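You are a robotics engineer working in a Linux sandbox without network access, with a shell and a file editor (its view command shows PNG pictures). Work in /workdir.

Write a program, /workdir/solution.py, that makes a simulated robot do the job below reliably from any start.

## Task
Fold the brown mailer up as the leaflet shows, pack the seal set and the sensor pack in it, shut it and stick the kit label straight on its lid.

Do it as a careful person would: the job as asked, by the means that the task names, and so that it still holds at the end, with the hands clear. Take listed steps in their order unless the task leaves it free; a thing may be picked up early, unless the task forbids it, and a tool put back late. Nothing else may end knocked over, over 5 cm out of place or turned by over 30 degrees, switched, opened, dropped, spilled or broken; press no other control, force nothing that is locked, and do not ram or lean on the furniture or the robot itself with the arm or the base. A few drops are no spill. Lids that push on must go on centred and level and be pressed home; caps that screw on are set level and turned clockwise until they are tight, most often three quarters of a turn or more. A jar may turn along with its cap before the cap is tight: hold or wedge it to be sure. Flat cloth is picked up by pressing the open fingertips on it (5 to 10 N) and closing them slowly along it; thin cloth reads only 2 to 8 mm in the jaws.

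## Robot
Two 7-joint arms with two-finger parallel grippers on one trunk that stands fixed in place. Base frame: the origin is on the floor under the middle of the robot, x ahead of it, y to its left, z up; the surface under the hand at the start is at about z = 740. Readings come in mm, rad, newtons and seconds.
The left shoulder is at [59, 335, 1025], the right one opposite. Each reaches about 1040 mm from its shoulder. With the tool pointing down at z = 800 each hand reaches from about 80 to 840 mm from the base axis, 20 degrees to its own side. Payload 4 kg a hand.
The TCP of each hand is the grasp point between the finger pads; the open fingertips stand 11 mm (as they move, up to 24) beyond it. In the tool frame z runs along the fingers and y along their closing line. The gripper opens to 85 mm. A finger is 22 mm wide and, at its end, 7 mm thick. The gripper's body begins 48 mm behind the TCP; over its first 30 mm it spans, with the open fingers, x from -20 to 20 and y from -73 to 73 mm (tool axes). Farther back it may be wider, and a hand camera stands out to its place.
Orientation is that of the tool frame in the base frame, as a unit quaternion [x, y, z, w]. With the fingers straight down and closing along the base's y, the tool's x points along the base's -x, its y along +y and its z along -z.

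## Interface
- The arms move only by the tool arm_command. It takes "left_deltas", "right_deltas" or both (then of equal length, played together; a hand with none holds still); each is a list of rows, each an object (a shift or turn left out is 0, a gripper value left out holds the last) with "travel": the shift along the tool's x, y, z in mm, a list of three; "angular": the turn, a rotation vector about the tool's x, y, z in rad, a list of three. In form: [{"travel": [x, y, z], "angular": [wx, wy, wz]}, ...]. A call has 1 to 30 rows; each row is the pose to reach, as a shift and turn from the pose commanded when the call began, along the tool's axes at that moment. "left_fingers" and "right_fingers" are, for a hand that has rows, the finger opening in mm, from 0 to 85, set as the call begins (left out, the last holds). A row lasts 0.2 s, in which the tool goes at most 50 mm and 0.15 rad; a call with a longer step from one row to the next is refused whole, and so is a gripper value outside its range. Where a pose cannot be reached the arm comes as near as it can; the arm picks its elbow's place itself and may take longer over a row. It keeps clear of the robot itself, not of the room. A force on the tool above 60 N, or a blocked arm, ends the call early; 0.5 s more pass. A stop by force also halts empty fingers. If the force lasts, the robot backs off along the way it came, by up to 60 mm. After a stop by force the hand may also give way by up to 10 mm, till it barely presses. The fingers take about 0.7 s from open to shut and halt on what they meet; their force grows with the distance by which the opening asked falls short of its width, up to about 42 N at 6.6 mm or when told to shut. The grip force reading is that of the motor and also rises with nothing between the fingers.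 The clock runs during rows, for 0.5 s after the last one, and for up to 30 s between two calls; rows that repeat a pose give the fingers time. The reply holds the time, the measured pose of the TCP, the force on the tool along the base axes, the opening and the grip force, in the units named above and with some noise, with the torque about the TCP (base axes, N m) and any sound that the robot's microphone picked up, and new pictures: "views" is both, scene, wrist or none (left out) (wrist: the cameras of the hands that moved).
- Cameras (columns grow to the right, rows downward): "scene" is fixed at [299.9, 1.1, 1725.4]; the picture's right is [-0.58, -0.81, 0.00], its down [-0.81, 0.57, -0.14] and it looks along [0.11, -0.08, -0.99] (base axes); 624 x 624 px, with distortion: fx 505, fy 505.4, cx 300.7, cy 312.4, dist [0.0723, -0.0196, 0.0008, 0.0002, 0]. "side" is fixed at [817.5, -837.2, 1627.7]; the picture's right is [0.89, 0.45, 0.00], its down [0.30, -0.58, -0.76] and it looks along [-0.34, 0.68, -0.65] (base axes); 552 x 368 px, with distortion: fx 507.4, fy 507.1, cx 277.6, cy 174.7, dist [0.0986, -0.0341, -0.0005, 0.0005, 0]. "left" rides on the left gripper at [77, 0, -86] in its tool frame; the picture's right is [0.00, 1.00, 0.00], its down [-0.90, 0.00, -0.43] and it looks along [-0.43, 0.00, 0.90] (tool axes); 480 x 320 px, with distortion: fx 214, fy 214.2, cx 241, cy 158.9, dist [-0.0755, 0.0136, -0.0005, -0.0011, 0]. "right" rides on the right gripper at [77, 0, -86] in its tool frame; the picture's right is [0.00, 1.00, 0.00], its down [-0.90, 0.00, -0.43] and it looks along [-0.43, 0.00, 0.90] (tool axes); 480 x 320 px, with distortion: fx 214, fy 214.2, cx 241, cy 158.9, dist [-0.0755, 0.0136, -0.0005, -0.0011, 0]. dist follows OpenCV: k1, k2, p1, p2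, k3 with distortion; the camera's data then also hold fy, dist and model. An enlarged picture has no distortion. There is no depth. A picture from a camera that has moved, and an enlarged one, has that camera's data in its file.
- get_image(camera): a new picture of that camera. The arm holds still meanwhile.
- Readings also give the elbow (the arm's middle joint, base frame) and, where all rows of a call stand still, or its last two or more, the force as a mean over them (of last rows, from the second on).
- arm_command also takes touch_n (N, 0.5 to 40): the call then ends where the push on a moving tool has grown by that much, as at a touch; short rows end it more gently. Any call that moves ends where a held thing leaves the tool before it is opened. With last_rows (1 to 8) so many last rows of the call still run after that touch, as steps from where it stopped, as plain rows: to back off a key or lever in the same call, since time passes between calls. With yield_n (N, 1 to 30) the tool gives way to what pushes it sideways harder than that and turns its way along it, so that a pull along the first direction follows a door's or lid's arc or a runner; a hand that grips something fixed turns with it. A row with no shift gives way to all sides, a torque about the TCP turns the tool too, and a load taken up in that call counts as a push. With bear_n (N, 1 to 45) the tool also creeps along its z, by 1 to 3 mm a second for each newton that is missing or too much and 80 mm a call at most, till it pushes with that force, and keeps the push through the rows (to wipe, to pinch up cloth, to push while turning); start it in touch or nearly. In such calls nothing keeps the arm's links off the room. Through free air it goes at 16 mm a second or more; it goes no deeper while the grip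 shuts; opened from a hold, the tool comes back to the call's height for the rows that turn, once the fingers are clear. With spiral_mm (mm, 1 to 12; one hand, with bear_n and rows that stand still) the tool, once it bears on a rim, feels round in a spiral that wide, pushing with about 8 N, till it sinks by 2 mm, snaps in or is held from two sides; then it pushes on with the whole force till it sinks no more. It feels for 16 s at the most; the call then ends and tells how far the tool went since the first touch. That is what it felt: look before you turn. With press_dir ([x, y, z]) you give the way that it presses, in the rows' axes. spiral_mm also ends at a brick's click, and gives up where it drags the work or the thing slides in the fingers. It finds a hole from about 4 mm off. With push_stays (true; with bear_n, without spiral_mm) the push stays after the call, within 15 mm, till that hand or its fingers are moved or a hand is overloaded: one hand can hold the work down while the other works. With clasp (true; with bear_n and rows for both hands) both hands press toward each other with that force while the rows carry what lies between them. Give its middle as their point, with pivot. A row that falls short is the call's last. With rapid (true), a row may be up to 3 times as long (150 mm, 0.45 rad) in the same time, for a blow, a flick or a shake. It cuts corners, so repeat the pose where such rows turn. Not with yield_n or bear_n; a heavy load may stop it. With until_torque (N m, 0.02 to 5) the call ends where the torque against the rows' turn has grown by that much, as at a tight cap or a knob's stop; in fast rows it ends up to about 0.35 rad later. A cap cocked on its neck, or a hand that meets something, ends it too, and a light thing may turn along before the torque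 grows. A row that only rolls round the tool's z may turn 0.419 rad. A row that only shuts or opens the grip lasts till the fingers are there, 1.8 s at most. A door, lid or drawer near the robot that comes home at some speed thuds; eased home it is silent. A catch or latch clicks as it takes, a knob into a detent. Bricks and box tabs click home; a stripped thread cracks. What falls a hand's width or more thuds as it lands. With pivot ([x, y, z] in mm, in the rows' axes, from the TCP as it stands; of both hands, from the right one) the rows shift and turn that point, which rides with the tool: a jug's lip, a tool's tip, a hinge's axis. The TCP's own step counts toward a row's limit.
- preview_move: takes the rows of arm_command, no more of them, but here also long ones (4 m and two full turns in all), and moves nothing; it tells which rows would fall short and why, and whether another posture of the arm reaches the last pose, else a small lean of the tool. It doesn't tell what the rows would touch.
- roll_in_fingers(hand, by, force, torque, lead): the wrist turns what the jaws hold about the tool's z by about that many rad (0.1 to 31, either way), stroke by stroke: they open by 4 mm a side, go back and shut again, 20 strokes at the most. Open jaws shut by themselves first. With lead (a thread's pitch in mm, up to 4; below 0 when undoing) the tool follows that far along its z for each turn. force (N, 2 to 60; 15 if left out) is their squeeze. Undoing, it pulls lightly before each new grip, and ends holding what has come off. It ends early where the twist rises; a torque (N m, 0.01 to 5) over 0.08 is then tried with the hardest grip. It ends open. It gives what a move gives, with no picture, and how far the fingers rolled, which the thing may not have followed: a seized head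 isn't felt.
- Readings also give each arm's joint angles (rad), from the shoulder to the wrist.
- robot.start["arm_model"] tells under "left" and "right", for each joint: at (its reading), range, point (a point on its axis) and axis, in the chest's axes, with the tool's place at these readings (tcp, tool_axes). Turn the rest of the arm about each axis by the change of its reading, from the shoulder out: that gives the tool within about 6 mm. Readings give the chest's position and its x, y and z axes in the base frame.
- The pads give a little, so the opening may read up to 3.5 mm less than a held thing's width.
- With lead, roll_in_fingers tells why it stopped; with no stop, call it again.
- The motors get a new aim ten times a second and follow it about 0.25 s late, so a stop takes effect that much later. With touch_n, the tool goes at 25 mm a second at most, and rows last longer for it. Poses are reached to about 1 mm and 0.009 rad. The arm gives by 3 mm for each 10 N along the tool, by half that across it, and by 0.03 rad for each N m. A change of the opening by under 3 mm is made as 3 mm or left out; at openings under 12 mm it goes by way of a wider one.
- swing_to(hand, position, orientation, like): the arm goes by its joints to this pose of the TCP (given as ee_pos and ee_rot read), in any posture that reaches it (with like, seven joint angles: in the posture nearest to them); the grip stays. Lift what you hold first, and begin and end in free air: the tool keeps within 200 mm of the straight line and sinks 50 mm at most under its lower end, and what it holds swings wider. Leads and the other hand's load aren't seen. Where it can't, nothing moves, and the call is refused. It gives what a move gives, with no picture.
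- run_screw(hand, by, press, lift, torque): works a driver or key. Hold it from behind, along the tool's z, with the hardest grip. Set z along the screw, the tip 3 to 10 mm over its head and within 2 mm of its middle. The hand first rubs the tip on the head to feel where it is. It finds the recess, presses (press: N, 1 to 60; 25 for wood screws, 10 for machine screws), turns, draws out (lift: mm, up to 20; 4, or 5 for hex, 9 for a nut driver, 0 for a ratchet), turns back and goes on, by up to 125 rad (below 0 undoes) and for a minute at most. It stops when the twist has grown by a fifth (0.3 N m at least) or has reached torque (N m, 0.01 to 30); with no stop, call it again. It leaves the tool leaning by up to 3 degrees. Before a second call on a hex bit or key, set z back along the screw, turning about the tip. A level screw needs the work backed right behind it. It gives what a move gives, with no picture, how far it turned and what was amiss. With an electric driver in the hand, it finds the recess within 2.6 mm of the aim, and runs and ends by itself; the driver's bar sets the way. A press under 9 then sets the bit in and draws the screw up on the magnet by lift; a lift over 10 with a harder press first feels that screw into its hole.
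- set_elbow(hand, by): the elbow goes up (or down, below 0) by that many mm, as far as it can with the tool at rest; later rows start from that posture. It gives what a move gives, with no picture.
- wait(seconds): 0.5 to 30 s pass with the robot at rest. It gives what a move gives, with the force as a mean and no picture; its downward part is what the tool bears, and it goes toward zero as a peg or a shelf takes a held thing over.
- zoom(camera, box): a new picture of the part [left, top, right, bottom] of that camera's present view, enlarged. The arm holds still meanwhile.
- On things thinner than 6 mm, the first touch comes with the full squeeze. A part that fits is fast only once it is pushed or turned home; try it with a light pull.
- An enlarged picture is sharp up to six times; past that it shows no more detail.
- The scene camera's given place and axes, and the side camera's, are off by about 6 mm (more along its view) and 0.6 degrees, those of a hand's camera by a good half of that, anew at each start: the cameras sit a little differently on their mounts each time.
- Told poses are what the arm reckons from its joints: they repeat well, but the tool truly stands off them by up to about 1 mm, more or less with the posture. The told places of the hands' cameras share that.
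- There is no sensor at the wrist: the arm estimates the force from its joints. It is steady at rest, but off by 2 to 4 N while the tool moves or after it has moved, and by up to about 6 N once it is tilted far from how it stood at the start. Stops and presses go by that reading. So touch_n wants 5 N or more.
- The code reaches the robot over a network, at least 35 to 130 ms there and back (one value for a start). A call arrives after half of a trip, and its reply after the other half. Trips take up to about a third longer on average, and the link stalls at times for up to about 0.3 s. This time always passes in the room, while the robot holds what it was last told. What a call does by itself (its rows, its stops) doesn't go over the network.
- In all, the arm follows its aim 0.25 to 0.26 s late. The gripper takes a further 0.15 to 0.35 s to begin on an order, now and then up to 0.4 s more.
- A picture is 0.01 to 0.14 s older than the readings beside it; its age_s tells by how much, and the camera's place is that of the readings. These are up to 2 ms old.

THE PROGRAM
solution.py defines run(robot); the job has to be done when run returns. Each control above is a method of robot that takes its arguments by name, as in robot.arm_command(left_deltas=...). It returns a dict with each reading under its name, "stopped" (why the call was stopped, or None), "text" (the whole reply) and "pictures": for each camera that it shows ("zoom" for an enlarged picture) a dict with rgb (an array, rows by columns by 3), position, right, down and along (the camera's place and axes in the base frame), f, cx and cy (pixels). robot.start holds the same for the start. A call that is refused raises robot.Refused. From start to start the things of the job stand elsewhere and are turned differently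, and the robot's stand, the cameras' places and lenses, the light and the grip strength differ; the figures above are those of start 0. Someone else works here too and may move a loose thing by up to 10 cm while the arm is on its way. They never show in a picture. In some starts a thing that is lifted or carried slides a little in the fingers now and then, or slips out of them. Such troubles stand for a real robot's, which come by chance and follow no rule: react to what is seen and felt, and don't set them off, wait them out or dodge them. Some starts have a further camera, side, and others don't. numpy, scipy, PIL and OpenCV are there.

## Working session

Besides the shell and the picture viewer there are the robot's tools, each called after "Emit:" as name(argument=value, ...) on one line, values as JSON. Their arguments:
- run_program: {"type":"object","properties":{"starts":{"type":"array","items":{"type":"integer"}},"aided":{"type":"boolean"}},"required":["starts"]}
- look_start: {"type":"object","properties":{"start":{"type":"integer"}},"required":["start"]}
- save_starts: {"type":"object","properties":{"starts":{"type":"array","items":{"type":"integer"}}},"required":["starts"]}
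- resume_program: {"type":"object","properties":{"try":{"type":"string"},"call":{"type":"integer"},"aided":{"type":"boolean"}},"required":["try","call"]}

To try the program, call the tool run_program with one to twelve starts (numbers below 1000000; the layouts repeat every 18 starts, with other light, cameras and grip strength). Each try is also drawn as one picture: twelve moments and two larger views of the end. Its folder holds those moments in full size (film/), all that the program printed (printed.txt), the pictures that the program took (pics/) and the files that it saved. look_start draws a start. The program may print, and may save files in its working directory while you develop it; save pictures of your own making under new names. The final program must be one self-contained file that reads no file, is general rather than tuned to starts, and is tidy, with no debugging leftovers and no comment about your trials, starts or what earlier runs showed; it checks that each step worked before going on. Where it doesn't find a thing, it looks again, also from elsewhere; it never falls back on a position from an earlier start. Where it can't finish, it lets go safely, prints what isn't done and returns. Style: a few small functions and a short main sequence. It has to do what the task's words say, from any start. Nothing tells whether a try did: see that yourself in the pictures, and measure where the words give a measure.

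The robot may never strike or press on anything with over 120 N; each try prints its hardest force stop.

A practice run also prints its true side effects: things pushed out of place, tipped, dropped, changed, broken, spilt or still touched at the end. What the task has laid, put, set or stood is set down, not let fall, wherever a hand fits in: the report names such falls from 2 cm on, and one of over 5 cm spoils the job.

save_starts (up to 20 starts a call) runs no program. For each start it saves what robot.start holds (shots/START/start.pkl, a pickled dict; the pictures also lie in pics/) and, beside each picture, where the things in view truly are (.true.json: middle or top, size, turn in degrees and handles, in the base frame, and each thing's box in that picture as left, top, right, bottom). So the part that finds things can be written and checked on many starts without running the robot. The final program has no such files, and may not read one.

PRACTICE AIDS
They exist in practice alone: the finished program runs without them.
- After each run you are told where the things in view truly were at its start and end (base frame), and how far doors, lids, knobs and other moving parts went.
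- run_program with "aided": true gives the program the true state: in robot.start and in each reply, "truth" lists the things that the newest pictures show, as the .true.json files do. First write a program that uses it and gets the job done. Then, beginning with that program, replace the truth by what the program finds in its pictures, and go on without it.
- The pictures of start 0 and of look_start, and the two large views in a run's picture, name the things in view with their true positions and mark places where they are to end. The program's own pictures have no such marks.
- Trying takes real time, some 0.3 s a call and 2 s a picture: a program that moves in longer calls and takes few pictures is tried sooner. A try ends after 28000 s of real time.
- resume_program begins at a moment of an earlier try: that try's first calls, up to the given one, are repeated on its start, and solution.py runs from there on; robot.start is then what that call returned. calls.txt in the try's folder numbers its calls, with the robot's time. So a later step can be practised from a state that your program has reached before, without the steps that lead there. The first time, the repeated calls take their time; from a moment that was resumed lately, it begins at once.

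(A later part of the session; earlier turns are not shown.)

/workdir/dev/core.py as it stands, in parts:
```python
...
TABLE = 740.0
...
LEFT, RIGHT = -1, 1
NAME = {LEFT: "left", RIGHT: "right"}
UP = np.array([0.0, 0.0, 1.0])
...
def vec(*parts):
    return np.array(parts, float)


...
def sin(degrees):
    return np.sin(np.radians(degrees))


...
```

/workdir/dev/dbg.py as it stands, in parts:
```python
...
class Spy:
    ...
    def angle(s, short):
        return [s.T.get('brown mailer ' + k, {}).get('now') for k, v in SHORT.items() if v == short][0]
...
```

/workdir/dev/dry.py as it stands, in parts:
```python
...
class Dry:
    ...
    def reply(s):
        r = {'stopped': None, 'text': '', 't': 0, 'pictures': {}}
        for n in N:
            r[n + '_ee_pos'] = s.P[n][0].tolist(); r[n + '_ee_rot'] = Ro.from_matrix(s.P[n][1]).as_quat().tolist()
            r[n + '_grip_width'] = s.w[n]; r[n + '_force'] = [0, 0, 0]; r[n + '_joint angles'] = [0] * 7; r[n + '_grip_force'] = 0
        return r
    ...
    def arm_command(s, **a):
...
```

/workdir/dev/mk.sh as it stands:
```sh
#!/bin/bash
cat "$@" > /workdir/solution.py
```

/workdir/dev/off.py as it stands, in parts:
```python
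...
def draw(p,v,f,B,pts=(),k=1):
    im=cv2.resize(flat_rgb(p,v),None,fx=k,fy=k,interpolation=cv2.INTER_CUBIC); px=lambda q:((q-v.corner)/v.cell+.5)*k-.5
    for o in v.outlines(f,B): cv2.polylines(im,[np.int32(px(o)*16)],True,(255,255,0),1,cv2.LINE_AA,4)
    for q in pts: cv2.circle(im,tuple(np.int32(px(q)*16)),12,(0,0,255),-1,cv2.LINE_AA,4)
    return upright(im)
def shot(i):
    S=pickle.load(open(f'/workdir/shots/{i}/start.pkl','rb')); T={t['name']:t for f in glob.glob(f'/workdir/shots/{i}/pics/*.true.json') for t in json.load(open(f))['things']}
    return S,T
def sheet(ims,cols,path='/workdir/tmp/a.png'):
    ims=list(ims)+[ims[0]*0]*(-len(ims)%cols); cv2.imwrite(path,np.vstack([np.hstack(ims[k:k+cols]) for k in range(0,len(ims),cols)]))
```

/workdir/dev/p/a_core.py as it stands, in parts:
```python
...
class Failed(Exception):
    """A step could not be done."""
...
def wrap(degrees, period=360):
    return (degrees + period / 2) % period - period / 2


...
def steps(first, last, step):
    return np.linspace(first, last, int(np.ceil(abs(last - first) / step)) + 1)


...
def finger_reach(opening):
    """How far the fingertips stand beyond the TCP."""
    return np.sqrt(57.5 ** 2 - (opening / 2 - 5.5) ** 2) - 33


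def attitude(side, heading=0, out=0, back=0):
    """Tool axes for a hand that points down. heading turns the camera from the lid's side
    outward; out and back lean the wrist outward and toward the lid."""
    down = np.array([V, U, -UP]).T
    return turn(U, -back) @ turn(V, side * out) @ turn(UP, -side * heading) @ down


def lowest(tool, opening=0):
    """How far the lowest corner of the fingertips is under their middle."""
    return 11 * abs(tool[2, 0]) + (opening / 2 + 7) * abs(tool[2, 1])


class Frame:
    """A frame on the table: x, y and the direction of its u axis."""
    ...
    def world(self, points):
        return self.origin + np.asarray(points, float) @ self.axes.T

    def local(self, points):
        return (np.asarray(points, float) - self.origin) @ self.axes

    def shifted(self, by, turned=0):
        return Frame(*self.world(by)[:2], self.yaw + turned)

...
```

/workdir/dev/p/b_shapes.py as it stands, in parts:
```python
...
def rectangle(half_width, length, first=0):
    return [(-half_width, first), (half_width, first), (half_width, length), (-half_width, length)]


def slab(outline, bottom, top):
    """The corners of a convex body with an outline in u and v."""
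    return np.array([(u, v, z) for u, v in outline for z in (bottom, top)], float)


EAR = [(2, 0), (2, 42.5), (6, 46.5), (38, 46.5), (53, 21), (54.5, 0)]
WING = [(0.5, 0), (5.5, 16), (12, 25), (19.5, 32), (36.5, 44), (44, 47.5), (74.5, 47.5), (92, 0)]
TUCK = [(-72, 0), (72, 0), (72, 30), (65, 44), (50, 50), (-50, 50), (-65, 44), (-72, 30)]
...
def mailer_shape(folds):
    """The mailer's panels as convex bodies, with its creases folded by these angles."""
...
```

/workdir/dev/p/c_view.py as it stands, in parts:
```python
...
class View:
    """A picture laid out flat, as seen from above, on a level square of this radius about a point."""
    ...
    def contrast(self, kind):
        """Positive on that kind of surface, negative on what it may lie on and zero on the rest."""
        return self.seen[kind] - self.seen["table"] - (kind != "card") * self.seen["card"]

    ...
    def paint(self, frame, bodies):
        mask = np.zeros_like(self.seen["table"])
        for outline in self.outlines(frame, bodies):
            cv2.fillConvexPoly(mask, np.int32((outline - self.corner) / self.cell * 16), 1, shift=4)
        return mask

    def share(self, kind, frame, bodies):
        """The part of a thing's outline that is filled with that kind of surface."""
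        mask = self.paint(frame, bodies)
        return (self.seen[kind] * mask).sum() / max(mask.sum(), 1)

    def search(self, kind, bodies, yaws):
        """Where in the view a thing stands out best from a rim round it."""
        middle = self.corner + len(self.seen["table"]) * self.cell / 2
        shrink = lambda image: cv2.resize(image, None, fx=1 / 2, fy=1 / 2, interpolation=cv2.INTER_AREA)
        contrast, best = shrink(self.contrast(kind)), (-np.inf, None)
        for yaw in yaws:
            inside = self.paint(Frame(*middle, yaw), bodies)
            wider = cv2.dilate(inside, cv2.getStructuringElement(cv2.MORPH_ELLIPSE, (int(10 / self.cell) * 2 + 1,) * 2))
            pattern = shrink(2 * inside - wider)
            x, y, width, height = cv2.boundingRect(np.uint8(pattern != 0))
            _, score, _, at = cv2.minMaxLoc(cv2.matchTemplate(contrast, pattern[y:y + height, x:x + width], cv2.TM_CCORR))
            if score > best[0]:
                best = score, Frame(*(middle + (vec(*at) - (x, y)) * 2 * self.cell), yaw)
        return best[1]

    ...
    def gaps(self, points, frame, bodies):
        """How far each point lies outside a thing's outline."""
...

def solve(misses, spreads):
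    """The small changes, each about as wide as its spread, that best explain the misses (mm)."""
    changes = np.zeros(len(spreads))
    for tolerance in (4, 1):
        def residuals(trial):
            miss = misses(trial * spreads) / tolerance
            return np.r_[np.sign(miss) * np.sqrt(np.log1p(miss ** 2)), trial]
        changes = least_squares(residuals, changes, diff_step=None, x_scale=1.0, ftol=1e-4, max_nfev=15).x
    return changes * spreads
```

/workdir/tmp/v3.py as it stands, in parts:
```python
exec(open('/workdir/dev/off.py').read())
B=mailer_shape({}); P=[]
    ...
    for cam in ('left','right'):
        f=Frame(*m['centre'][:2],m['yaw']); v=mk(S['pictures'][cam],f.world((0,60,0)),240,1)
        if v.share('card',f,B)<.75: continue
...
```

```bash
cd /workdir; python3 - <<'E'
p='dev/p/b_shapes.py'; s=open(p).read()
s=s.replace("WING = [(0.5, 0), (5.5, 16), (12, 25), (19.5, 32), (36.5, 44), (44, 47.5), (74.5, 47.5), (92, 0)]","WING = [(0.5, 0), (6.5, 16), (13, 25), (20.5, 32), (37, 43.5), (45, 47.5), (74.5, 47.5), (92, 0)]")
s+='''class Thing:
    """A thing to find: its colour, the convex bodies that make it up (the first is the thing
    itself, long along v) and the least part of it that shows this colour."""

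    def __init__(self, name, kind, fill, *bodies):
        self.name, self.kind, self.fill, self.bodies = name, kind, fill, bodies
        self.width, self.length = np.ptp(bodies[0], axis=0)[:2]
        self.top = bodies[0][:, 2].max()


SEAL_SET = Thing("seal set", "blue", 0.15, slab(rectangle(25, 35, -35), 0, 16))
SENSOR_PACK = Thing("sensor pack", "yellow", 0.15, slab(rectangle(20, 40, -40), 0, 17))
LABEL = Thing("kit label", "white", 0.7, slab(rectangle(26, 36, -36), 75, 75),
              slab(rectangle(32, 70, -2), 74, 74), slab(rectangle(29, 155, 80), 74, 100))
DISPENSER = slab(rectangle(45, 170, -38), 0, 0)


'''
open(p,'w').write(s)
p='dev/p/c_view.py'; s=open(p).read()
s=s[:s.index('def solve')]+'''def solve(misses, spreads):
    """The small changes, each about as wide as its spread, that best explain the misses (mm)."""
    changes = np.zeros(len(spreads))
    for tolerance in (4, 1):
        def residuals(trial):
            miss = misses(trial * spreads) / tolerance
            return np.r_[0.5 * np.sign(miss) * np.sqrt(np.log1p(miss ** 2)), trial]
        changes = least_squares(residuals, changes, ftol=1e-4, max_nfev=12).x
    return changes * spreads


def fit(views, kind, frame, shape, count=0):
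    """Lays a thing's outline on the edges seen. shape gives its bodies for count changes of angle."""
    edges = [view.edges(kind, frame, shape(np.zeros(count)), 10) for view in views]

    def misses(changes):
        moved, bodies = frame.shifted(changes[:3] * (1, 1, 0), changes[2]), shape(changes[3:])
        return np.concatenate([view.gaps(points, moved, bodies) for view, points in zip(views, edges)])
    changes = solve(misses, np.r_[10, 10, 5, [5] * count])
    return frame.shifted(changes[:3] * (1, 1, 0), changes[2]), changes[3:]


class Eyes:
    """Takes pictures, knowing how each camera sits off its given place."""

    def __init__(self, robot):
        self.robot = robot
        self.errors = {camera: np.zeros(6) for camera in ("scene", *NAME.values())}

    def mount(self, picture, error):
        axes = np.array([picture[axis] for axis in ("right", "down", "along")]).T
        return picture["position"] + axes @ error[:3], axes @ Rotation.from_rotvec(error[3:6]).as_matrix()

    def take(self, camera, centre=None, radius=None):
        """A picture; the scene camera's is enlarged if a part of the table is named."""
        if camera != "scene" or centre is None:
            return dict(self.robot.get_image(camera=camera)["pictures"][camera], camera=camera)
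        whole = self.robot.start["pictures"]["scene"]
        eye, axes = self.mount(whole, self.errors[camera])
        right, down, along = (centre - eye) @ axes
        corners = (vec(right, down) + [[-radius], [radius]]) * whole["f"] / along + (whole["cx"], whole["cy"])
        box = np.clip(corners, 0, whole["rgb"].shape[1::-1]).astype(int).ravel().tolist()
        if min(box[2] - box[0], box[3] - box[1]) < 20:
            return self.take(camera)
        return dict(self.robot.zoom(camera=camera, box=box)["pictures"]["zoom"], camera=camera)

    def lay(self, picture, centre, radius):
        return View(picture, *self.mount(picture, self.errors[picture["camera"]]), centre, radius, radius / 260)

    def look(self, camera, centre, radius):
        return self.lay(self.take(camera, centre, radius), centre, radius)

    def calibrate(self, pictures, box):
        """Learns the cameras' errors from pictures of the flat mailer taken from several sides."""
        blank, cameras = mailer_shape({}), list(self.errors)
        views = [self.lay(picture, box.world(60 * V), 260) for picture in pictures]
        edges = [view.edges("card", fit([view], "card", box, lambda _: blank)[0], blank, 5) for view in views]

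        def misses(changes):
            frame, found = box.shifted(changes[:3] * (1, 1, 0), changes[2]), []
            for picture, view, points in zip(pictures, views, edges):
                error = changes[3:].reshape(3, 7)[cameras.index(picture["camera"])]
                eye, axes = self.mount(picture, error)
                rays = (np.c_[points, [TABLE] * len(points)] - view.eye) @ view.axes @ axes.T
                flat = eye[:2] + rays[:, :2] * (TABLE - eye[2]) / rays[:, 2:]
                found.append(view.gaps(flat, frame, blank) - error[6])
            return np.concatenate(found)
        hand = [2.5] * 3 + [0.004] * 3 + [0.5]
        changes = solve(misses, np.r_[20, 20, 3, 6, 6, 12, [0.008] * 3, 0.5, hand, hand])
        self.errors = dict(zip(cameras, changes[3:].reshape(3, 7)[:, :6]))

    def find(self, thing, pictures, near, radius):
        """Where a pack or the label is, by the picture that shows it best, or None."""
        found, body = [(0, None)], thing.bodies[:1]
        for picture in pictures:
            level = thing.top * UP
            place = self.lay(picture, near.world(level), radius).search(thing.kind, thing.bodies, range(-175, 0, 5))
            view = self.lay(picture, place.world(level), 130)
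            place = fit([view], thing.kind, place, lambda _: body)[0]
            if view.share(thing.kind, place, body) > thing.fill:
                seen = np.arctan2(*place.local(np.c_[(e := view.edges(thing.kind, place, body, 2.5)), e[:, 0]]).T[:2])
                found.append((len(np.unique(np.degrees(seen) // 10)) / 36, place))
        rim, place = max(found, key=lambda one: one[0])
        return place if rim > 0.3 else None


class Mailer:
    """What is known of the mailer: its frame and the angles of its creases."""

    def __init__(self, eyes, frame):
        self.eyes, self.frame, self.folds = eyes, frame, {}

    def expect(self, angle, *creases):
        self.folds.update(dict.fromkeys(creases, angle))

    def scan(self, views, crease):
        """The angle of a crease at which the outline covers most card and least table."""
        def score(angle):
            bodies = mailer_shape({**self.folds, crease: angle})
            covered = sum((view.paint(self.frame, bodies) * view.contrast("card")).sum() for view in views)
            return covered - 3 * abs(angle - self.folds.get(crease, 0))
        self.folds[crease] = max(range(0, 125, 5), key=score)

    def look(self, *doubtful, hands=()):
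        """Finds the mailer anew, and the angles of the doubtful creases. Returns its frame."""
        cameras = ["scene"] + [NAME[side] for side in hands]
        views = [self.eyes.look(camera, self.frame.world(45 * V), 260) for camera in cameras]
        for _ in range(1 + bool(doubtful)):
            self.frame = views[0].search("card", mailer_shape(self.folds), self.frame.yaw + steps(-36, 36, 3))
            for crease in doubtful:
                self.scan(views, crease)
        loose = sorted({*doubtful} | {"front", "back", "lid"} & {*self.folds})
        refolded = lambda by: {**self.folds, **{crease: self.folds[crease] + b for crease, b in zip(loose, by)}}
        self.frame, by = fit(views, "card", self.frame, lambda by: mailer_shape(refolded(by)), len(loose))
        self.folds = refolded(by)
        return self.frame


'''
open(p,'w').write(s)
E
cat > dev/p/d_arms.py <<'E'
# ---------------------------------------------------------------- moving

class Arms:
    """Moves both hands through absolute poses, each a position and the tool's axes."""

    def __init__(self, robot):
        self.robot, self.reply, self.clicked = robot, robot.start, False
        self.aim = {side: self.pose(side) for side in NAME}

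    def read(self, side, what):
        return np.array(self.reply[f"{NAME[side]}_{what}"], float)

    def pose(self, side):
        return self.read(side, "ee_pos"), Rotation.from_quat(self.read(side, "ee_rot")).as_matrix()

    def tip(self, side, finger=None):
        """The middle of the fingertips, or the inner tip edge of the finger in that direction."""
        position, axes = self.pose(side)
        opening = max(float(self.read(side, "grip_width")), 0)
        across = 0 if finger is None else np.sign(axes[:, 1] @ finger) * opening / 2
        return position + axes @ vec(0, across, finger_reach(opening))

    def rows(self, side, poses, step):
        rows, (p0, r0) = [], self.aim[side]
        for p, r in poses if isinstance(poses, list) else [poses]:
            swing = Rotation.from_matrix(r0.T @ r).as_rotvec()
            count = int(np.ceil(max(np.linalg.norm(p - p0) / step, np.linalg.norm(swing) / 0.13, 1e-6)))
            for share in np.arange(1, count + 1) / count:
                rows.append((p0 + share * (p - p0), r0 @ Rotation.from_rotvec(share * swing).as_matrix()))
            p0, r0 = p, r
        return rows

    def deltas(self, side, rows):
        p0, r0 = self.aim[side]
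        return [{"travel": (r0.T @ (p - p0)).tolist(), "angular": Rotation.from_matrix(r0.T @ r).as_rotvec().tolist()}
                for p, r in rows]

    def move(self, paths, step=35, fingers=None, carrying=False, **options):
        """Plays {side: pose or list of poses}, with fingers as {side: opening}. False if it ended
        early. Unless it is carrying something, card that slips from the jaws doesn't end it."""
        rows = {side: self.rows(side, poses, step) for side, poses in paths.items()}
        count = max(map(len, rows.values()))
        rows = {side: path + path[-1:] * (count - len(path)) for side, path in rows.items()}
        call = {NAME[side] + "_deltas": self.deltas(side, path[:30]) for side, path in rows.items()}
        call.update({NAME[side] + "_fingers": float(opening) for side, opening in (fingers or {}).items()})
        self.reply = self.robot.arm_command(**call, **options)
        self.clicked |= "click" in self.reply["text"]
        short = self.reply["stopped"] or "out of reach" in self.reply["text"]
        for side, path in rows.items():
            self.aim[side] = self.pose(side) if short or "bear_n" in options else path[:30][-1]
        slipped = re.search(r"in row (\d+).*held thing left", self.reply["text"])
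        if slipped and not carrying:
            done = min(int(slipped[1]), count - 1)
        elif short or count <= 30:
            return not short
        else:
            done = 30
        return self.move({side: path[done:] for side, path in rows.items()}, step, None, carrying, **options)

    def grip(self, side, opening, rows=5):
        """Sets the jaws with the hand at rest; returns the width that they come to."""
        self.move({side: [self.aim[side]] * rows}, fingers={side: opening})
        return float(self.read(side, "grip_width"))

    def bear(self, side, force):
        """Presses straight down and stays so."""
        down = self.aim[side][1].T @ -UP
        self.move({side: [self.aim[side]] * 8}, bear_n=force, push_stays=True, press_dir=down.tolist())

    def rise(self, side, by):
        position, axes = self.aim[side]
        self.move({side: (position + by * UP, axes)})

    def swing(self, side, pose):
        """Goes to a pose in the posture that leaves the wrist most room."""
        self.reply = self.robot.swing_to(hand=NAME[side], position=pose[0].tolist(), like=[0, 0.4, 0, 1.7, 0, 1.1, 0],
                                         orientation=Rotation.from_matrix(pose[1]).as_quat().tolist())
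        self.aim[side] = self.pose(side)


def spare_reach(pose):
    """How far the left wrist is, for a pose, from being too near to its shoulder or too far."""
    distance = np.linalg.norm(pose[0] - 310 * pose[1][:, 2] - (59, 335, 1025))
    return min(distance - 250, 730 - distance)


def parked(box, side):
    return box.pose(vec(side * 260, 0, 200), attitude(side, 0, 20))


def park(arms, box, *sides):
    """Takes hands, or both, out of the way beside the mailer, where their cameras see it."""
    arms.move({side: parked(box, side) for side in sides or NAME})


def insist(what, step, *arguments, tries=4):
    """Repeats a step until it tells that it has worked."""
    for _ in range(tries):
        if step(*arguments):
            return
    raise Failed(f"could not {what}")


E
cat > dev/p/e_room.py <<'E'
# ---------------------------------------------------------------- making room

MIDDLE = Frame(480, 0)


def get_ready(arms):
    """Both hands high beside the work, with their cameras looking back at it."""
    ready = {side: MIDDLE.pose(vec(side * 290, -30, 290), attitude(side)) for side in NAME}
    arms.move({side: (ready[side][0], arms.aim[side][1]) for side in NAME}, fingers={LEFT: 0, RIGHT: 0})
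    for side in NAME:
        arms.swing(side, ready[side])


def find_blank(eyes, picture):
    view, blank = eyes.lay(picture, MIDDLE.origin, 650), mailer_shape({})
    box = fit([view], "card", view.search("card", blank, range(0, 360, 5)), lambda _: blank)[0]
    return box if view.share("card", box, blank) > 0.4 and view.share("table", box, blank) < 0.1 else None


def survey(arms, eyes):
    """Looks from three places, calibrates the cameras and returns the mailer and the pictures."""
    for _ in range(3):
        pictures = []
        for u, heading in ((170, 90), (250, 45), (330, 0)):
            arms.move({side: MIDDLE.pose(vec(side * u, -30, 250), attitude(side, heading)) for side in NAME})
            arms.move(arms.aim)
            pictures += [eyes.take(camera) for camera in eyes.errors]
        first, box = find_blank(eyes, pictures[0]), find_blank(eyes, pictures[-3])
        if box and (first is None or first.distance(box) < 4):
            close = [picture for picture in pictures if picture["camera"] != "scene"]
            eyes.calibrate(close + [eyes.take("scene", box.world(60 * V), 260)], box)
            return Mailer(eyes, box), pictures
    raise Failed("could not find the mailer")


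def look_around(arms, eyes, thing, side):
    """Finds a thing wherever it is, looking from one place after another."""
    for u, v in ((330, -30), (450, 80), (450, -130), (200, 60)):
        arms.move({side: [MIDDLE.pose(vec(side * u, v, 280), attitude(side, 30))] * 2})
        place = eyes.find(thing, [eyes.take("scene"), eyes.take(NAME[side])], MIDDLE, 650)
        if place:
            return place
    raise Failed(f"could not find the {thing.name}")


class Table:
    """A map of what is not free table. The mailer and the packs, which will be moved, are left out."""

    def __init__(self, eyes, pictures, movable, label):
        views = [eyes.lay(picture, MIDDLE.origin, 650) for picture in pictures]
        self.view = views[0]
        self.view.eye = MIDDLE.world(1e6 * UP)
        free = np.max([view.seen["table"] for view in views] + [self.cover(*one, 15) for one in movable], 0)
        self.taken = cv2.morphologyEx(np.float32(free < 0.5), cv2.MORPH_OPEN, np.ones((5, 5)))
        self.take(label, [DISPENSER])

    def cover(self, frame, bodies, margin):
        return distance_transform_edt(self.view.paint(frame, bodies) == 0) * self.view.cell <= margin

    def take(self, frame, bodies, margin=0):
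        self.taken = np.maximum(self.taken, self.cover(frame, bodies, margin))

    def room(self, outlines, cost):
        """The cheapest place, square to the robot, at which these outlines lie on free table."""
        needed = self.view.paint(MIDDLE, [slab(outline, 0, 0) for outline in outlines])
        blocked = cv2.filter2D(self.taken, -1, needed) * self.view.cell ** 2
        x, y = (first + index * self.view.cell for first, index in zip(self.view.corner, np.indices(needed.shape)[::-1]))
        best = np.argmin(blocked / 4 + cost(x, y))
        return Frame(x.flat[best], y.flat[best])


def plan_places(table):
    """Where the mailer is to lie for each part of the job."""
    def near(x_best, y_best, x_least):
        return lambda x, y: np.hypot(x - x_best, y - y_best) + 3 * np.maximum(x_least(abs(y)) - x, 0)
    blank = [rectangle(225, 62, -62), rectangle(140, 200, -62)]
    sides = table.room([rectangle(290, 90, -62), rectangle(130, 160)], near(415, 0, lambda y: 390 + 0.7 * y))
    lid = table.room([rectangle(230, 70, -62), rectangle(130, 180)], near(435, 0, lambda y: 410 + 0.5 * y))
    flat = near(sides.x, sides.y, lambda y: 0)
    return {"turn": table.room([rectangle(160, 290, -170), rectangle(230, 220, -100)], flat),
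            "front": table.room(blank + [rectangle(140, 0, -145), rectangle(85, 272)], flat),
            "back": table.room(blank + [rectangle(85, 290)], flat), "sides": sides, "lid": lid}


def drag(arms, mailer, goal):
    """Slides the mailer to a place with the fingertips of both hands, stroke by stroke."""
    pivot, spread = (0 * V, 125) if mailer.folds else (60 * V, 72)
    for _ in range(14):
        box = mailer.look()
        by = wrap(goal.yaw - box.yaw)
        if box.distance(goal) < 9 and abs(by) < 3:
            return
        by, shift = np.clip(1.2 * by, -60, 60), 1.15 * (goal.world(pivot) - box.world(pivot))
        heading = box.yaw + by / 2 if mailer.folds else -90

        def hands(share, z):
            frame = Frame(*(box.world(pivot) + min(1.5 * share, 1) * shift)[:2], heading + by * (share - 0.5))
            tools = {side: attitude(side, 0, 20) for side in NAME}
            return {side: frame.pose(vec(side * spread, 0, z + lowest(tools[side])), tools[side]) for side in NAME}

        def follow(*moments, **options):
            arms.move({side: [hands(*moment)[side] for moment in moments] for side in NAME}, **options)
        follow((0, 130), (0, 30), fingers={LEFT: 0, RIGHT: 0})
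        if mailer.look().distance(box) < 15:
            follow((0, 10), (0, 4), (0, -1), (0, -5), *[(share, -5) for share in steps(0, 1, 0.08)], (1, 0), (1, 5), step=12)
            mailer.frame = Frame(*(box.world(pivot) + 0.8 * shift)[:2], box.yaw + 0.8 * by).shifted(-pivot)
        arms.move({side: (arms.aim[side][0] + 120 * UP, arms.aim[side][1]) for side in NAME})
        park(arms, Frame(440, np.clip(mailer.frame.y, -60, 60)).shifted(0 * V))
    raise Failed("could not bring the mailer to its place")


def hand_side(place):
    """Of a pack's two frames, the one that suits the left wrist."""
    return Frame(place.x, place.y, wrap(place.yaw + 60, 180) - 60)


def pick(arms, eyes, pack, place, lean, depth, floor=0):
    """Grips a pack across its width with the left hand, with the fingertips at this height.
    Returns where it lay, or None if it wasn't caught."""
    tool = attitude(LEFT, 0, 0, lean)
    at = lambda z: hand_side(place).pose(vec(0, 0, floor + z), tool, pack.width)
    arms.move({LEFT: [at(150), at(75), at(75)]}, fingers={LEFT: pack.width + 25})
    found = eyes.find(pack, [eyes.take("left")], place, 130)
    if found is None or found.distance(place) > 25 or abs(wrap(found.yaw - place.yaw, 180)) > 15:
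        arms.move({LEFT: at(150)})
        return None
    place = Frame(found.x, found.y, hand_side(place).yaw + wrap(found.yaw - place.yaw, 180))
    at = lambda z: place.pose(vec(0, 0, floor + z), tool, pack.width)
    arms.move({LEFT: at(32)}, step=20)
    if arms.move({LEFT: at(depth)}, step=5, touch_n=12) and abs(arms.grip(LEFT, pack.width - 5, 6) - pack.width + 1) < 3:
        return place
    arms.grip(LEFT, pack.width + 25)
    arms.move({LEFT: at(150)})
    return None


def set_aside(arms, eyes, pack, spot):
    """Moves a pack, just above the table, to a spot beside the work and turns it square."""
    place = hand_side(look_around(arms, eyes, pack, LEFT))
    if place.distance(spot) < 25 and abs(wrap(place.yaw - spot.yaw, 180)) < 15:
        return True
    reach = lambda frame, lean: spare_reach(frame.pose(10 * UP, attitude(LEFT, 0, 0, lean)))
    lean = max((0, -12, 12, -24, 24), key=lambda lean: min(reach(place, lean), reach(spot, lean), 60))
    tool = attitude(LEFT, 0, 0, lean)
    depth = 4 + 11 * abs(sin(lean))
    place = pick(arms, eyes, pack, place, lean, depth)
    if place:
        at = lambda frame, z: frame.pose(vec(0, 0, depth + z), tool, pack.width)
        held = arms.move({LEFT: [at(place, 21), at(spot, 21), at(spot, 5), at(spot, 0)]}, step=22, carrying=True)
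        arms.grip(LEFT, pack.width + 20, 4)
        arms.rise(LEFT, 130)
        return held
    return False


def make_room(arms, eyes):
    """Plans where to work and moves the packs out of the way. Returns the mailer and the places."""
    mailer, pictures = survey(arms, eyes)
    find = lambda thing, side: eyes.find(thing, pictures[-6:], MIDDLE, 650) or look_around(arms, eyes, thing, side)
    packs = {pack: find(pack, LEFT) for pack in (SEAL_SET, SENSOR_PACK)}
    box, blank = mailer.look(), mailer_shape({})
    table = Table(eyes, pictures, [(box, blank)] + [(packs[pack], pack.bodies) for pack in packs], find(LABEL, RIGHT))
    places = plan_places(table)
    if abs(wrap(box.yaw + 90)) < 50:
        del places["turn"]
    for place in (box, *places.values()):
        table.take(place, [slab(rectangle(215, 260, -110), 0, 0)], 15)
    for pack, other in ((SEAL_SET, SENSOR_PACK), (SENSOR_PACK, SEAL_SET)):
        spare = table.taken
        table.take(packs[other], other.bodies)
        packs[pack] = table.room([rectangle(62, 60, -60)], lambda x, y: np.hypot(x - 540, y - places["sides"].y - 300))
        table.taken = spare
        insist(f"set the {pack.name} aside", set_aside, arms, eyes, pack, packs[pack])
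    return mailer, places


E
cat > dev/spy.py <<'E'


# ======== dev only
import time, pickle
from PIL import Image
np.set_printoptions(precision=1, suppress=True, linewidth=200)
SHORT = {'front wall':'F','back wall':'B','lid':'lid','tuck flap':'tuck','left front ear':'lfe','right front ear':'rfe','left back ear':'lbe','right back ear':'rbe',
 'left outer wall':'lO','left wall top':'lT','left inner wall':'lI','right outer wall':'rO','right wall top':'rT','right inner wall':'rI','left lid wing':'lW','right lid wing':'rW'}
class Spy:
    def __init__(s, robot):
        s.r = robot; s.start = robot.start; s.Refused = robot.Refused; s.T = {}; s.new = {}; s.calls = 0; s.n = 0; s.last = robot.start; s.note(robot.start)
    def note(s, r):
        if r.get('truth') and r.get('pictures'):
            s.new = {t['name']: t for t in r['truth']}; s.T.update(s.new)
    def __getattr__(s, name):
        def call(**a):
            r = getattr(s.r, name)(**a); s.calls += 1; s.note(r)
            if 'left_ee_pos' in r: s.last = r
            if name in ('arm_command', 'swing_to'):
                extra = [l for l in r['text'].split('\n') if not l.startswith(('t:', 'left_', 'right_', 'chest', 'truth')) and 'joints allow' not in l]
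                t = ' | '.join(extra).replace("the force on the tool changed by as much as was asked; the commanded pose now lies on the row's line, as far along as the tool got", 'touch').replace('; the commanded pose is now the measured one', '').replace('the held thing left the tool', 'left')
                if t: print(f'   !#{s.calls} {where()}', t[:200])
            return r
        return call
    def folds(s):
        return ' '.join(f"{v}={s.new['brown mailer ' + k]['now']:.0f}" for k, v in SHORT.items() if 'brown mailer ' + k in s.new and abs(s.new['brown mailer ' + k]['now']) > 2.5)
    def true_frame(s):
        T = s.new
        if 'brown mailer' not in T: return None
        m = T['brown mailer']; A, B = [(0, 0)], [m['centre'][:2]]
        for n, p in (('front wall', (0,-51.5)), ('back wall', (0,51.5)), ('left outer wall', (-88,0)), ('right outer wall', (88,0))):
            if 'brown mailer ' + n in T: A.append(p); B.append(T['brown mailer ' + n]['pivot'][:2])
        A = np.array(A, float) @ [1, 1j]; B = np.array(B, float) @ [1, 1j]
        z = ((B - B.mean()) * np.conj(A - A.mean())).sum() + 6000 * np.exp(1j * np.radians(m['yaw'])); z /= abs(z)
        o = B.mean() - z * A.mean()
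        return Frame(o.real, o.imag, np.degrees(np.angle(z)))
def where():
    import sys
    f = sys._getframe(1)
    while f and f.f_code.co_name in ('call', 'move', 'grip', 'bear', 'rise', 'follow', 'where', 'look', 'find', '<lambda>', 'wrapped', '<dictcomp>'): f = f.f_back
    return f'{f.f_code.co_name}:{f.f_lineno}'
def fs(f): return 'None' if f is None else f'({f.x:.0f},{f.y:.0f},{f.yaw:.0f})'
def instrument(robot):
    global G
    G = Spy(robot); look0, find0, plan0, insist0 = Mailer.look, Eyes.find, plan_places, insist
    def look(self, *doubtful, **k):
        f = look0(self, *doubtful, **k); t = G.true_frame()
        err = vec(*t.local(f.origin)[:2], wrap(f.yaw - t.yaw)) if t else ''
        print(f" #{G.calls} t{G.last['t']:.0f} {where()} {fs(f)} err{err}", *[f'{c}~{self.folds[c]:.0f}' for c in doubtful], '|', G.folds())
        pickle.dump((self.eyes.errors, (f.x, f.y, f.yaw), self.folds), open(f'st{G.calls}.pkl', 'wb'))
        return f
    def find(self, thing, *a, **k):
        f = find0(self, thing, *a, **k); t = G.T.get(thing.name)
        err = vec(f.x - t['centre'][0], f.y - t['centre'][1], wrap(f.yaw - t['yaw'] - 90 * (thing is not LABEL), 180)) if t and f else ''
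        print(f" #{G.calls} {where()} {thing.name[:4]} {fs(f)} err{err}"); return f
    def plan(table):
        p = plan0(table); print('places', *[k + fs(v) for k, v in p.items()]); cv2.imwrite('taken.png', np.uint8(table.taken * 255)); return p
    Mailer.look, Eyes.find = look, find; globals()['plan_places'] = plan
    return G
E
cat > dev/t1.py <<'E'
def run(robot):
    robot = instrument(robot); arms, eyes = Arms(robot), Eyes(robot)
    get_ready(arms)
    mailer, places = make_room(arms, eyes)
    print({k: np.r_[v[:3], np.degrees(v[3:])] for k, v in eyes.errors.items()})
    for name in ("turn", "front"):
        if name in places: drag(arms, mailer, places[name])
E
cd dev; ./mk.sh p/*.py spy.py t1.py; cd ..; cat > tmp/v4.py <<'E'
exec(open('/workdir/dev/off.py').read())
for i in range(0,36):
    S,T=shot(i); e=Eyes(None); P=[dict(S['pictures'][c],camera=c) for c in e.errors]; t0=time.time(); row=[]
    for th in (SEAL_SET,SENSOR_PACK,LABEL):
        t=T[th.name]
        for p in (P[0],P[1+(th is LABEL)]):
            f=e.find(th,[p],MIDDLE,650)
            row.append('--' if f is None else '%d,%d,%d'%(f.x-t['centre'][0],f.y-t['centre'][1],wrap(f.yaw-t['yaw']-90*(th is not LABEL),180)))
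    print(i,*row,sep='\t')
print(time.time()-t0)
E
python3 tmp/v4.py
```

```text
0	3,9,-1	-3,-2,0	2,10,0	--	--	-4,-2,-1
1	3,-1,1	4,0,0	2,-1,0	--	3,-2,-1	471,201,65
2	2,-2,-1	-1,-1,0	--	--	-248,873,44	--
3	--	3,3,0	-4,-11,0	--	--	-3,0,0
4	2,-1,0	-1,-3,1	3,1,0	--	--	-1,0,0
5	4,5,2	-2,2,0	--	-2,1,0	110,92,-67	213,267,-16
6	-3,4,0	4,-1,0	--	4,-3,0	-3,4,0	0,-4,-5
7	-17,-7,-1	--	-20,-8,0	0,-2,0	210,460,-13	0,-2,0
8	-1,1,0	0,-3,0	--	--	211,417,17	-1,-1,0
9	-4,0,0	0,-3,0	-3,-1,0	--	-331,-98,-7	--
10	3,4,0	0,-1,-1	4,4,0	--	207,358,38	-2,-5,-1
11	16,12,-1	0,1,0	15,12,0	-1,1,0	5,3,0	--
12	9,4,0	4,-1,0	10,4,0	--	199,398,43	173,195,35
13	0,-6,0	0,0,0	0,-7,0	--	-3,-5,0	1,-3,-12
14	1,-5,0	1,0,0	--	--	4,8,0	-2,-2,0
15	--	0,-4,0	--	--	0,533,71	174,279,22
16	--	-2,-4,0	6,0,1	--	6,-4,-1	98,189,-20
17	-2,0,0	--	-2,2,0	0,-3,0	0,-2,0	1,4,0
18	-5,4,-1	-3,-2,0	-4,4,0	-3,-2,0	--	-2,3,0
19	3,-8,2	0,0,0	3,-6,-1	--	-4,-12,-5	-1,2,-4
20	7,11,0	-5,-1,0	5,9,0	--	3,5,0	357,386,70
21	2,4,0	0,-10,0	1,3,0	--	4,8,0	-2,-3,0
22	-1,2,0	4,0,-4	-1,1,0	--	--	2,0,0
23	-10,-9,1	5,-1,1	--	8,2,1	-69,557,36	1,-1,0
24	12,-7,-2	--	12,-9,0	--	-86,767,-9	--
25	-3,5,-2	2,-4,0	--	1,-4,0	-3,0,0	-5,2,0
26	8,-10,0	-1,-5,0	--	--	9,-9,0	-1,2,0
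27	-2,-8,0	-2,-1,0	-4,-6,3	--	41,538,46	--
28	-2,-2,0	0,0,0	-3,-1,0	0,-1,0	-4,1,0	0,0,0
29	6,-4,0	-2,0,0	6,-3,0	--	0,0,0	19,489,56
30	4,-4,0	2,-2,0	4,-3,0	--	2,-1,0	2,-19,-13
31	6,-2,-3	-1,-4,2	--	--	0,-7,-1	-2,-5,-2
32	6,-11,0	--	--	4,-3,0	7,-14,0	0,2,0
33	-1,6,0	0,-1,0	--	0,-1,0	209,494,24	166,279,22
34	12,8,0	-1,-1,-1	12,8,0	--	0,5,-1	108,185,-19
35	2,-8,-2	0,0,0	0,-9,-1	--	-5,-5,-1	-4,0,-8
0.7388746738433838
```

```bash
cd /workdir; python3 - <<'E'
p='dev/p/c_view.py'; s=open(p).read()
old=s[s.index("            if view.share(thing.kind, place, body) > thing.fill:"):s.index("class Mailer")]
s=s.replace(old,'''            rim = view.cover(place, body, 12) & ~view.cover(place, thing.bodies, 4)
            if view.share(thing.kind, place, thing.bodies) - 2 * view.seen[thing.kind][rim].mean() > thing.fill:
                x, y = (view.edges(thing.kind, place, body, 2.5) - place.origin[:2]).T
                found.append((len(np.unique(np.degrees(np.arctan2(y, x)) // 10)) / 36, place))
        outline_seen, place = max(found, key=lambda one: one[0])
        return place if outline_seen > 0.25 else None


''')
s=s.replace('''    def share(self, kind, frame, bodies):''','''    def cover(self, frame, bodies, margin):
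        return distance_transform_edt(self.paint(frame, bodies) == 0) * self.cell <= margin

    def share(self, kind, frame, bodies):''')
s=s.replace('''            inside = self.paint(Frame(*middle, yaw), bodies)
''','''            inside = self.paint(Frame(*middle, yaw), bodies)
''')
open(p,'w').write(s)
p='dev/p/e_room.py'; s=open(p).read()
s=s.replace('''    def cover(self, frame, bodies, margin):
        return distance_transform_edt(self.view.paint(frame, bodies) == 0) * self.view.cell <= margin

''','').replace("self.cover(","self.view.cover(")
open(p,'w').write(s)
p='dev/p/b_shapes.py'; s=open(p).read()
s=s.replace('"white", 0.7,','"white", 0.55,'); open(p,'w').write(s)
E
python3 tmp/v4.py | cut -f1,6,7 | tr '\n\t' '| '; cd dev; ./mk.sh p/*.py spy.py t1.py
```

```text
0 -- -4,-2,-1|1 3,-2,-1 --|2 -- --|3 -- -3,0,0|4 -- -1,0,0|5 -- --|6 -3,4,0 0,-4,-5|7 -- 0,-2,0|8 -- -1,-1,0|9 -- --|10 -- -2,-5,-1|11 5,3,0 --|12 -- --|13 -3,-5,0 1,-3,-12|14 4,8,0 -2,-2,0|15 -- --|16 6,-4,-1 98,189,-20|17 0,-2,0 1,4,0|18 -- -2,3,0|19 -4,-12,-5 -1,2,-4|20 3,5,0 --|21 4,8,0 -2,-3,0|22 -- 2,0,0|23 -- 1,-1,0|24 -- --|25 -3,0,0 -5,2,0|26 9,-9,0 -1,2,0|27 -- --|28 -4,1,0 0,0,0|29 0,0,0 --|30 2,-1,0 --|31 0,-7,-1 -2,-5,-2|32 7,-14,0 0,2,0|33 -- --|34 0,5,-1 108,185,-19|35 -5,-5,-1 -4,0,-8|0.7754702568054199|
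```

```bash
cd /workdir; python3 - <<'E'
p='dev/p/c_view.py'; s=open(p).read()
s=s.replace("if view.share(thing.kind, place, thing.bodies) - 2 * view.seen[thing.kind][rim].mean() > thing.fill:","if view.share(thing.kind, place, thing.bodies) > thing.fill and view.contrast(thing.kind)[rim].mean() < -0.5:")
open(p,'w').write(s)
E
python3 tmp/v4.py | cut -f1,6,7 | tr '\n\t' '| '; cat > tmp/v5.py <<'E'
exec(open('/workdir/dev/off.py').read())
ims=[]
for i,c in ((16,'right'),(13,'right'),(6,'right'),(19,'scene'),(19,'right'),(35,'right')):
    S,T=shot(i); e=Eyes(None); p=dict(S['pictures'][c],camera=c); th=LABEL
    place=e.lay(p,MIDDLE.world(75*UP),650).search(th.kind,th.bodies,range(-175,0,5)); v=e.lay(p,place.world(75*UP),130)
    f=fit([v],th.kind,place,lambda _:th.bodies[:1])[0]
    ims.append(cv2.resize(draw(p,v,f,th.bodies,v.edges('white',place,th.bodies[:1],10)),(330,330),interpolation=cv2.INTER_AREA))
sheet(ims,6)
E
python3 tmp/v5.py
```

```text
0 -- -4,-2,-1|1 3,-2,-1 --|2 -- --|3 -- -3,0,0|4 -- -1,0,0|5 -- --|6 -3,4,0 0,-4,-5|7 -- 0,-2,0|8 211,417,17 -1,-1,0|9 -- --|10 207,358,38 -2,-5,-1|11 5,3,0 --|12 199,398,43 --|13 -3,-5,0 --|14 4,8,0 -2,-2,0|15 -- --|16 6,-4,-1 98,189,-20|17 0,-2,0 1,4,0|18 -- -2,3,0|19 -4,-12,-5 -1,2,-4|20 3,5,0 --|21 4,8,0 -2,-3,0|22 -- 2,0,0|23 -- 1,-1,0|24 -- --|25 -3,0,0 -5,2,0|26 9,-9,0 -1,2,0|27 -- --|28 -4,1,0 0,0,0|29 0,0,0 --|30 2,-1,0 --|31 0,-7,-1 -2,-5,-2|32 7,-14,0 0,2,0|33 209,494,24 --|34 0,5,-1 108,185,-19|35 -5,-5,-1 -4,0,-8|0.6604361534118652|
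```

View /workdir/tmp/a.png

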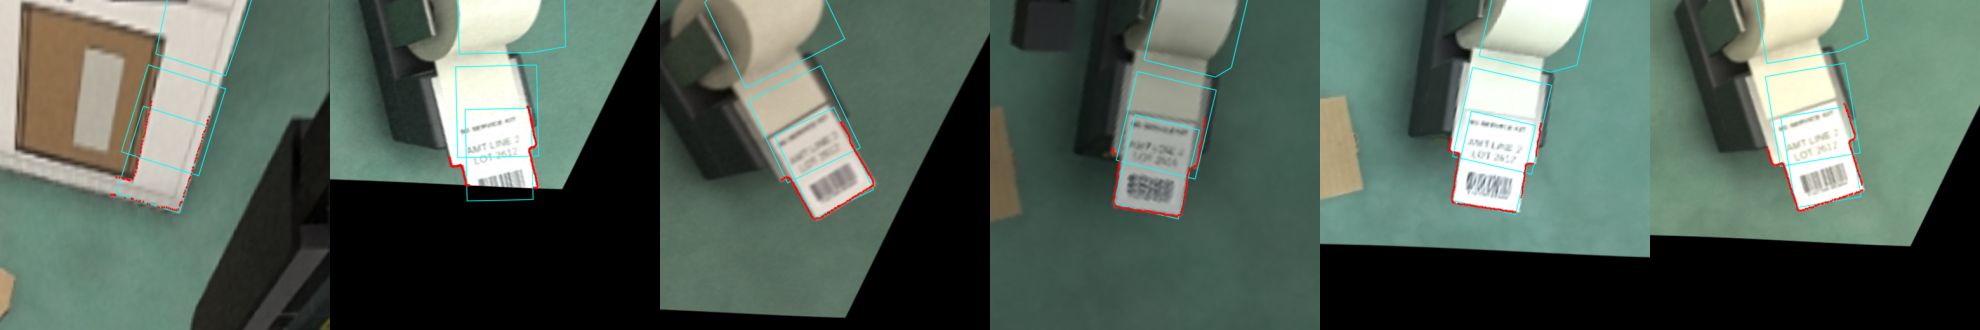

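```bash
cd /workdir; cat > tmp/v6.py <<'E'
exec(open('/workdir/dev/off.py').read())
R=[]
for i in (0,3,4,7,8,14,17,18,19,21,22,23,25,26,28,32,35):
    S,T=shot(i); e=Eyes(None); p=dict(S['pictures']['right'],camera='right'); t=T['kit label']; f=Frame(*t['centre'][:2],t['yaw']); v=e.lay(p,f.world(75*UP),130)
    sh=lambda c:[slab(rectangle(26+c[2],36,-36),75,75),slab(rectangle(32+c[0],70,-5+c[1]),74,74)]
    f,c=fit([v],'white',f,sh,3); R.append(np.r_[c,f.yaw-t['yaw']])
print(np.array(R).T)
E
python3 tmp/v6.py
```

```text
[[ 1.6  1.1 -0.   0.2 -0.6  0.9 -3.7  1.3  2.3  2.8 -0.   2.4  0.8 -1.   2.5  0.8  2.5]
 [ 8.7 -1.2 -0.1  8.8  8.2  8.1  5.8  8.6  8.4  8.9  1.9  9.1  8.4  8.3  8.9  8.2  9.2]
 [ 0.6  0.9  0.3  1.3 -0.   0.   0.2  0.7  0.8  0.9  0.2  0.9  0.7  0.2  0.8  0.5  1.2]
 [-0.9 -0.   0.2  0.7  1.  -0.3 -0.6 -0.2 -0.2  0.4 -0.   0.1  0.7  0.9  0.1 -0.2  0.3]]
```

```bash
cd /workdir; python3 - <<'E'
p='dev/p/b_shapes.py'; s=open(p).read()
old=s[s.index('class Thing'):s.index('DISPENSER')]
s=s.replace(old,'''class Thing:
    """A thing to find: its colour, the least part of it that shows this colour, and convex bodies.
    The first body is the thing itself, long along v; the others are what it is joined to."""

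    def __init__(self, name, kind, fill, *bodies):
        self.name, self.kind, self.fill, self.bodies = name, kind, fill, bodies
        self.width = np.ptp(bodies[0][:, 0])
        self.top = bodies[0][:, 2].max()


SEAL_SET = Thing("seal set", "blue", 0.15, slab(rectangle(25, 35, -35), 0, 16))
SENSOR_PACK = Thing("sensor pack", "yellow", 0.15, slab(rectangle(20, 40, -40), 0, 17))
LABEL = Thing("kit label", "white", 0.65, slab(rectangle(26, 36, -36), 75, 75),
              slab(rectangle(33, 70, 3.5), 74, 74), slab(rectangle(29, 155, 80), 74, 100))
''')
open(p,'w').write(s)
p='dev/p/c_view.py'; s=open(p).read()
old=s[s.index("        found, body = [(0, None)]"):s.index("class Mailer")]
s=s.replace(old,'''        found, level = [(0, None)], thing.top * UP
        for picture in pictures:
            place = self.lay(picture, near.world(level), radius).search(thing.kind, thing.bodies, range(-175, 0, 5))
            view = self.lay(picture, place.world(level), 130)
            place = fit([view], thing.kind, place, lambda _: thing.bodies[:2])[0]
            rim = view.cover(place, thing.bodies[:1], 12) & ~view.cover(place, thing.bodies, 4)
            ground = max(view.seen["table"][rim].mean(), view.seen["card"][rim].mean())
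            if view.share(thing.kind, place, thing.bodies) > thing.fill and ground - view.seen[thing.kind][rim].mean() > 0.5:
                x, y = (view.edges(thing.kind, place, thing.bodies[:1], 2.5) - place.origin[:2]).T
                found.append((len(np.unique(np.degrees(np.arctan2(y, x)) // 10)) / 36, place))
        outline_seen, place = max(found, key=lambda one: one[0])
        return place if outline_seen > 0.3 else None


''')
open(p,'w').write(s)
E
python3 tmp/v4.py | cut -f1,6,7 | tr '\n\t' '| '; cd dev; ./mk.sh p/*.py spy.py t1.py
```

```text
0 -- -4,-2,0|1 3,-1,0 --|2 -- --|3 -- -3,0,0|4 -- --|5 -- --|6 -4,5,0 --|7 -- 0,0,0|8 211,414,13 0,-1,1|9 -- --|10 208,356,34 -2,-4,0|11 5,3,0 --|12 200,395,39 --|13 -3,-5,-1 --|14 4,8,0 -2,-2,0|15 -- --|16 6,-3,0 98,191,-16|17 0,-1,0 1,4,0|18 -- -2,3,0|19 -4,-11,-1 -1,2,-1|20 3,6,0 --|21 5,8,0 -1,-2,1|22 -- 2,0,0|23 -- 1,-1,0|24 -- --|25 -4,1,0 -6,3,0|26 9,-8,0 -1,2,0|27 -- --|28 -4,1,0 0,0,0|29 0,0,0 --|30 2,-1,0 --|31 0,-6,0 -3,-4,0|32 7,-13,0 0,2,0|33 -- --|34 0,6,0 109,187,-14|35 -5,-4,0 -4,2,0|1.298529863357544|
```

```bash
cd /workdir; python3 - <<'E'
p='dev/p/b_shapes.py'; s=open(p).read()
s=s.replace('''    """A thing to find: its colour, the least part of it that shows this colour, and convex bodies.
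    The first body is the thing itself, long along v; the others are what it is joined to."""

    def __init__(self, name, kind, fill, *bodies):
        self.name, self.kind, self.fill, self.bodies = name, kind, fill, bodies
''','''    """A thing to find: its colour, the least part of it that shows this colour, what is seen round
    it, and convex bodies. The first is the thing itself, long along v; the others are joined to it."""

    def __init__(self, name, kind, fill, grounds, *bodies):
        self.name, self.kind, self.fill, self.grounds, self.bodies = name, kind, fill, grounds, bodies
''').replace('"blue", 0.15,','"blue", 0.15, ("table", "card"),').replace('"yellow", 0.15,','"yellow", 0.15, ("table", "card"),').replace('"white", 0.65,','"white", 0.65, ("table",),')
open(p,'w').write(s)
p='dev/p/c_view.py'; s=open(p).read()
s=s.replace('''            ground = max(view.seen["table"][rim].mean(), view.seen["card"][rim].mean())
            if view.share(thing.kind, place, thing.bodies) > thing.fill and ground - view.seen[thing.kind][rim].mean() > 0.5:
''','''            ground = sum(view.seen[kind][rim].mean() for kind in thing.grounds)
            if view.share(thing.kind, place, thing.bodies) > thing.fill and ground > thing.fill + 0.1:
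''')
open(p,'w').write(s)
E
python3 tmp/v4.py > tmp/o.txt; cut -f1,6,7 tmp/o.txt | tr '\n\t' '| '; echo; cut -f2-5 tmp/o.txt | tr '\t' '\n' | awk -F, 'NF==3 && ($1>22||$1<-22||$2>22||$2<-22)'; cd dev; ./mk.sh p/*.py spy.py t1.py
```

```text
0 -- -4,-2,0|1 3,-1,0 --|2 -- --|3 -- -3,0,0|4 -- --|5 -- --|6 -4,5,0 --|7 -- 0,0,0|8 -- 0,-1,1|9 -- --|10 -- -2,-4,0|11 5,3,0 --|12 -- --|13 -3,-5,-1 --|14 4,8,0 -2,-2,0|15 -- --|16 6,-3,0 --|17 0,-1,0 1,4,0|18 -- -2,3,0|19 -4,-11,-1 -1,2,-1|20 3,6,0 --|21 5,8,0 -1,-2,1|22 -- 2,0,0|23 -- 1,-1,0|24 -- --|25 -4,1,0 -6,3,0|26 9,-8,0 -1,2,0|27 -- --|28 -4,1,0 0,0,0|29 0,0,0 --|30 2,-1,0 --|31 0,-6,0 -3,-4,0|32 7,-13,0 0,2,0|33 -- --|34 0,6,0 --|35 -5,-4,0 -4,2,0|0.9299030303955078|
```

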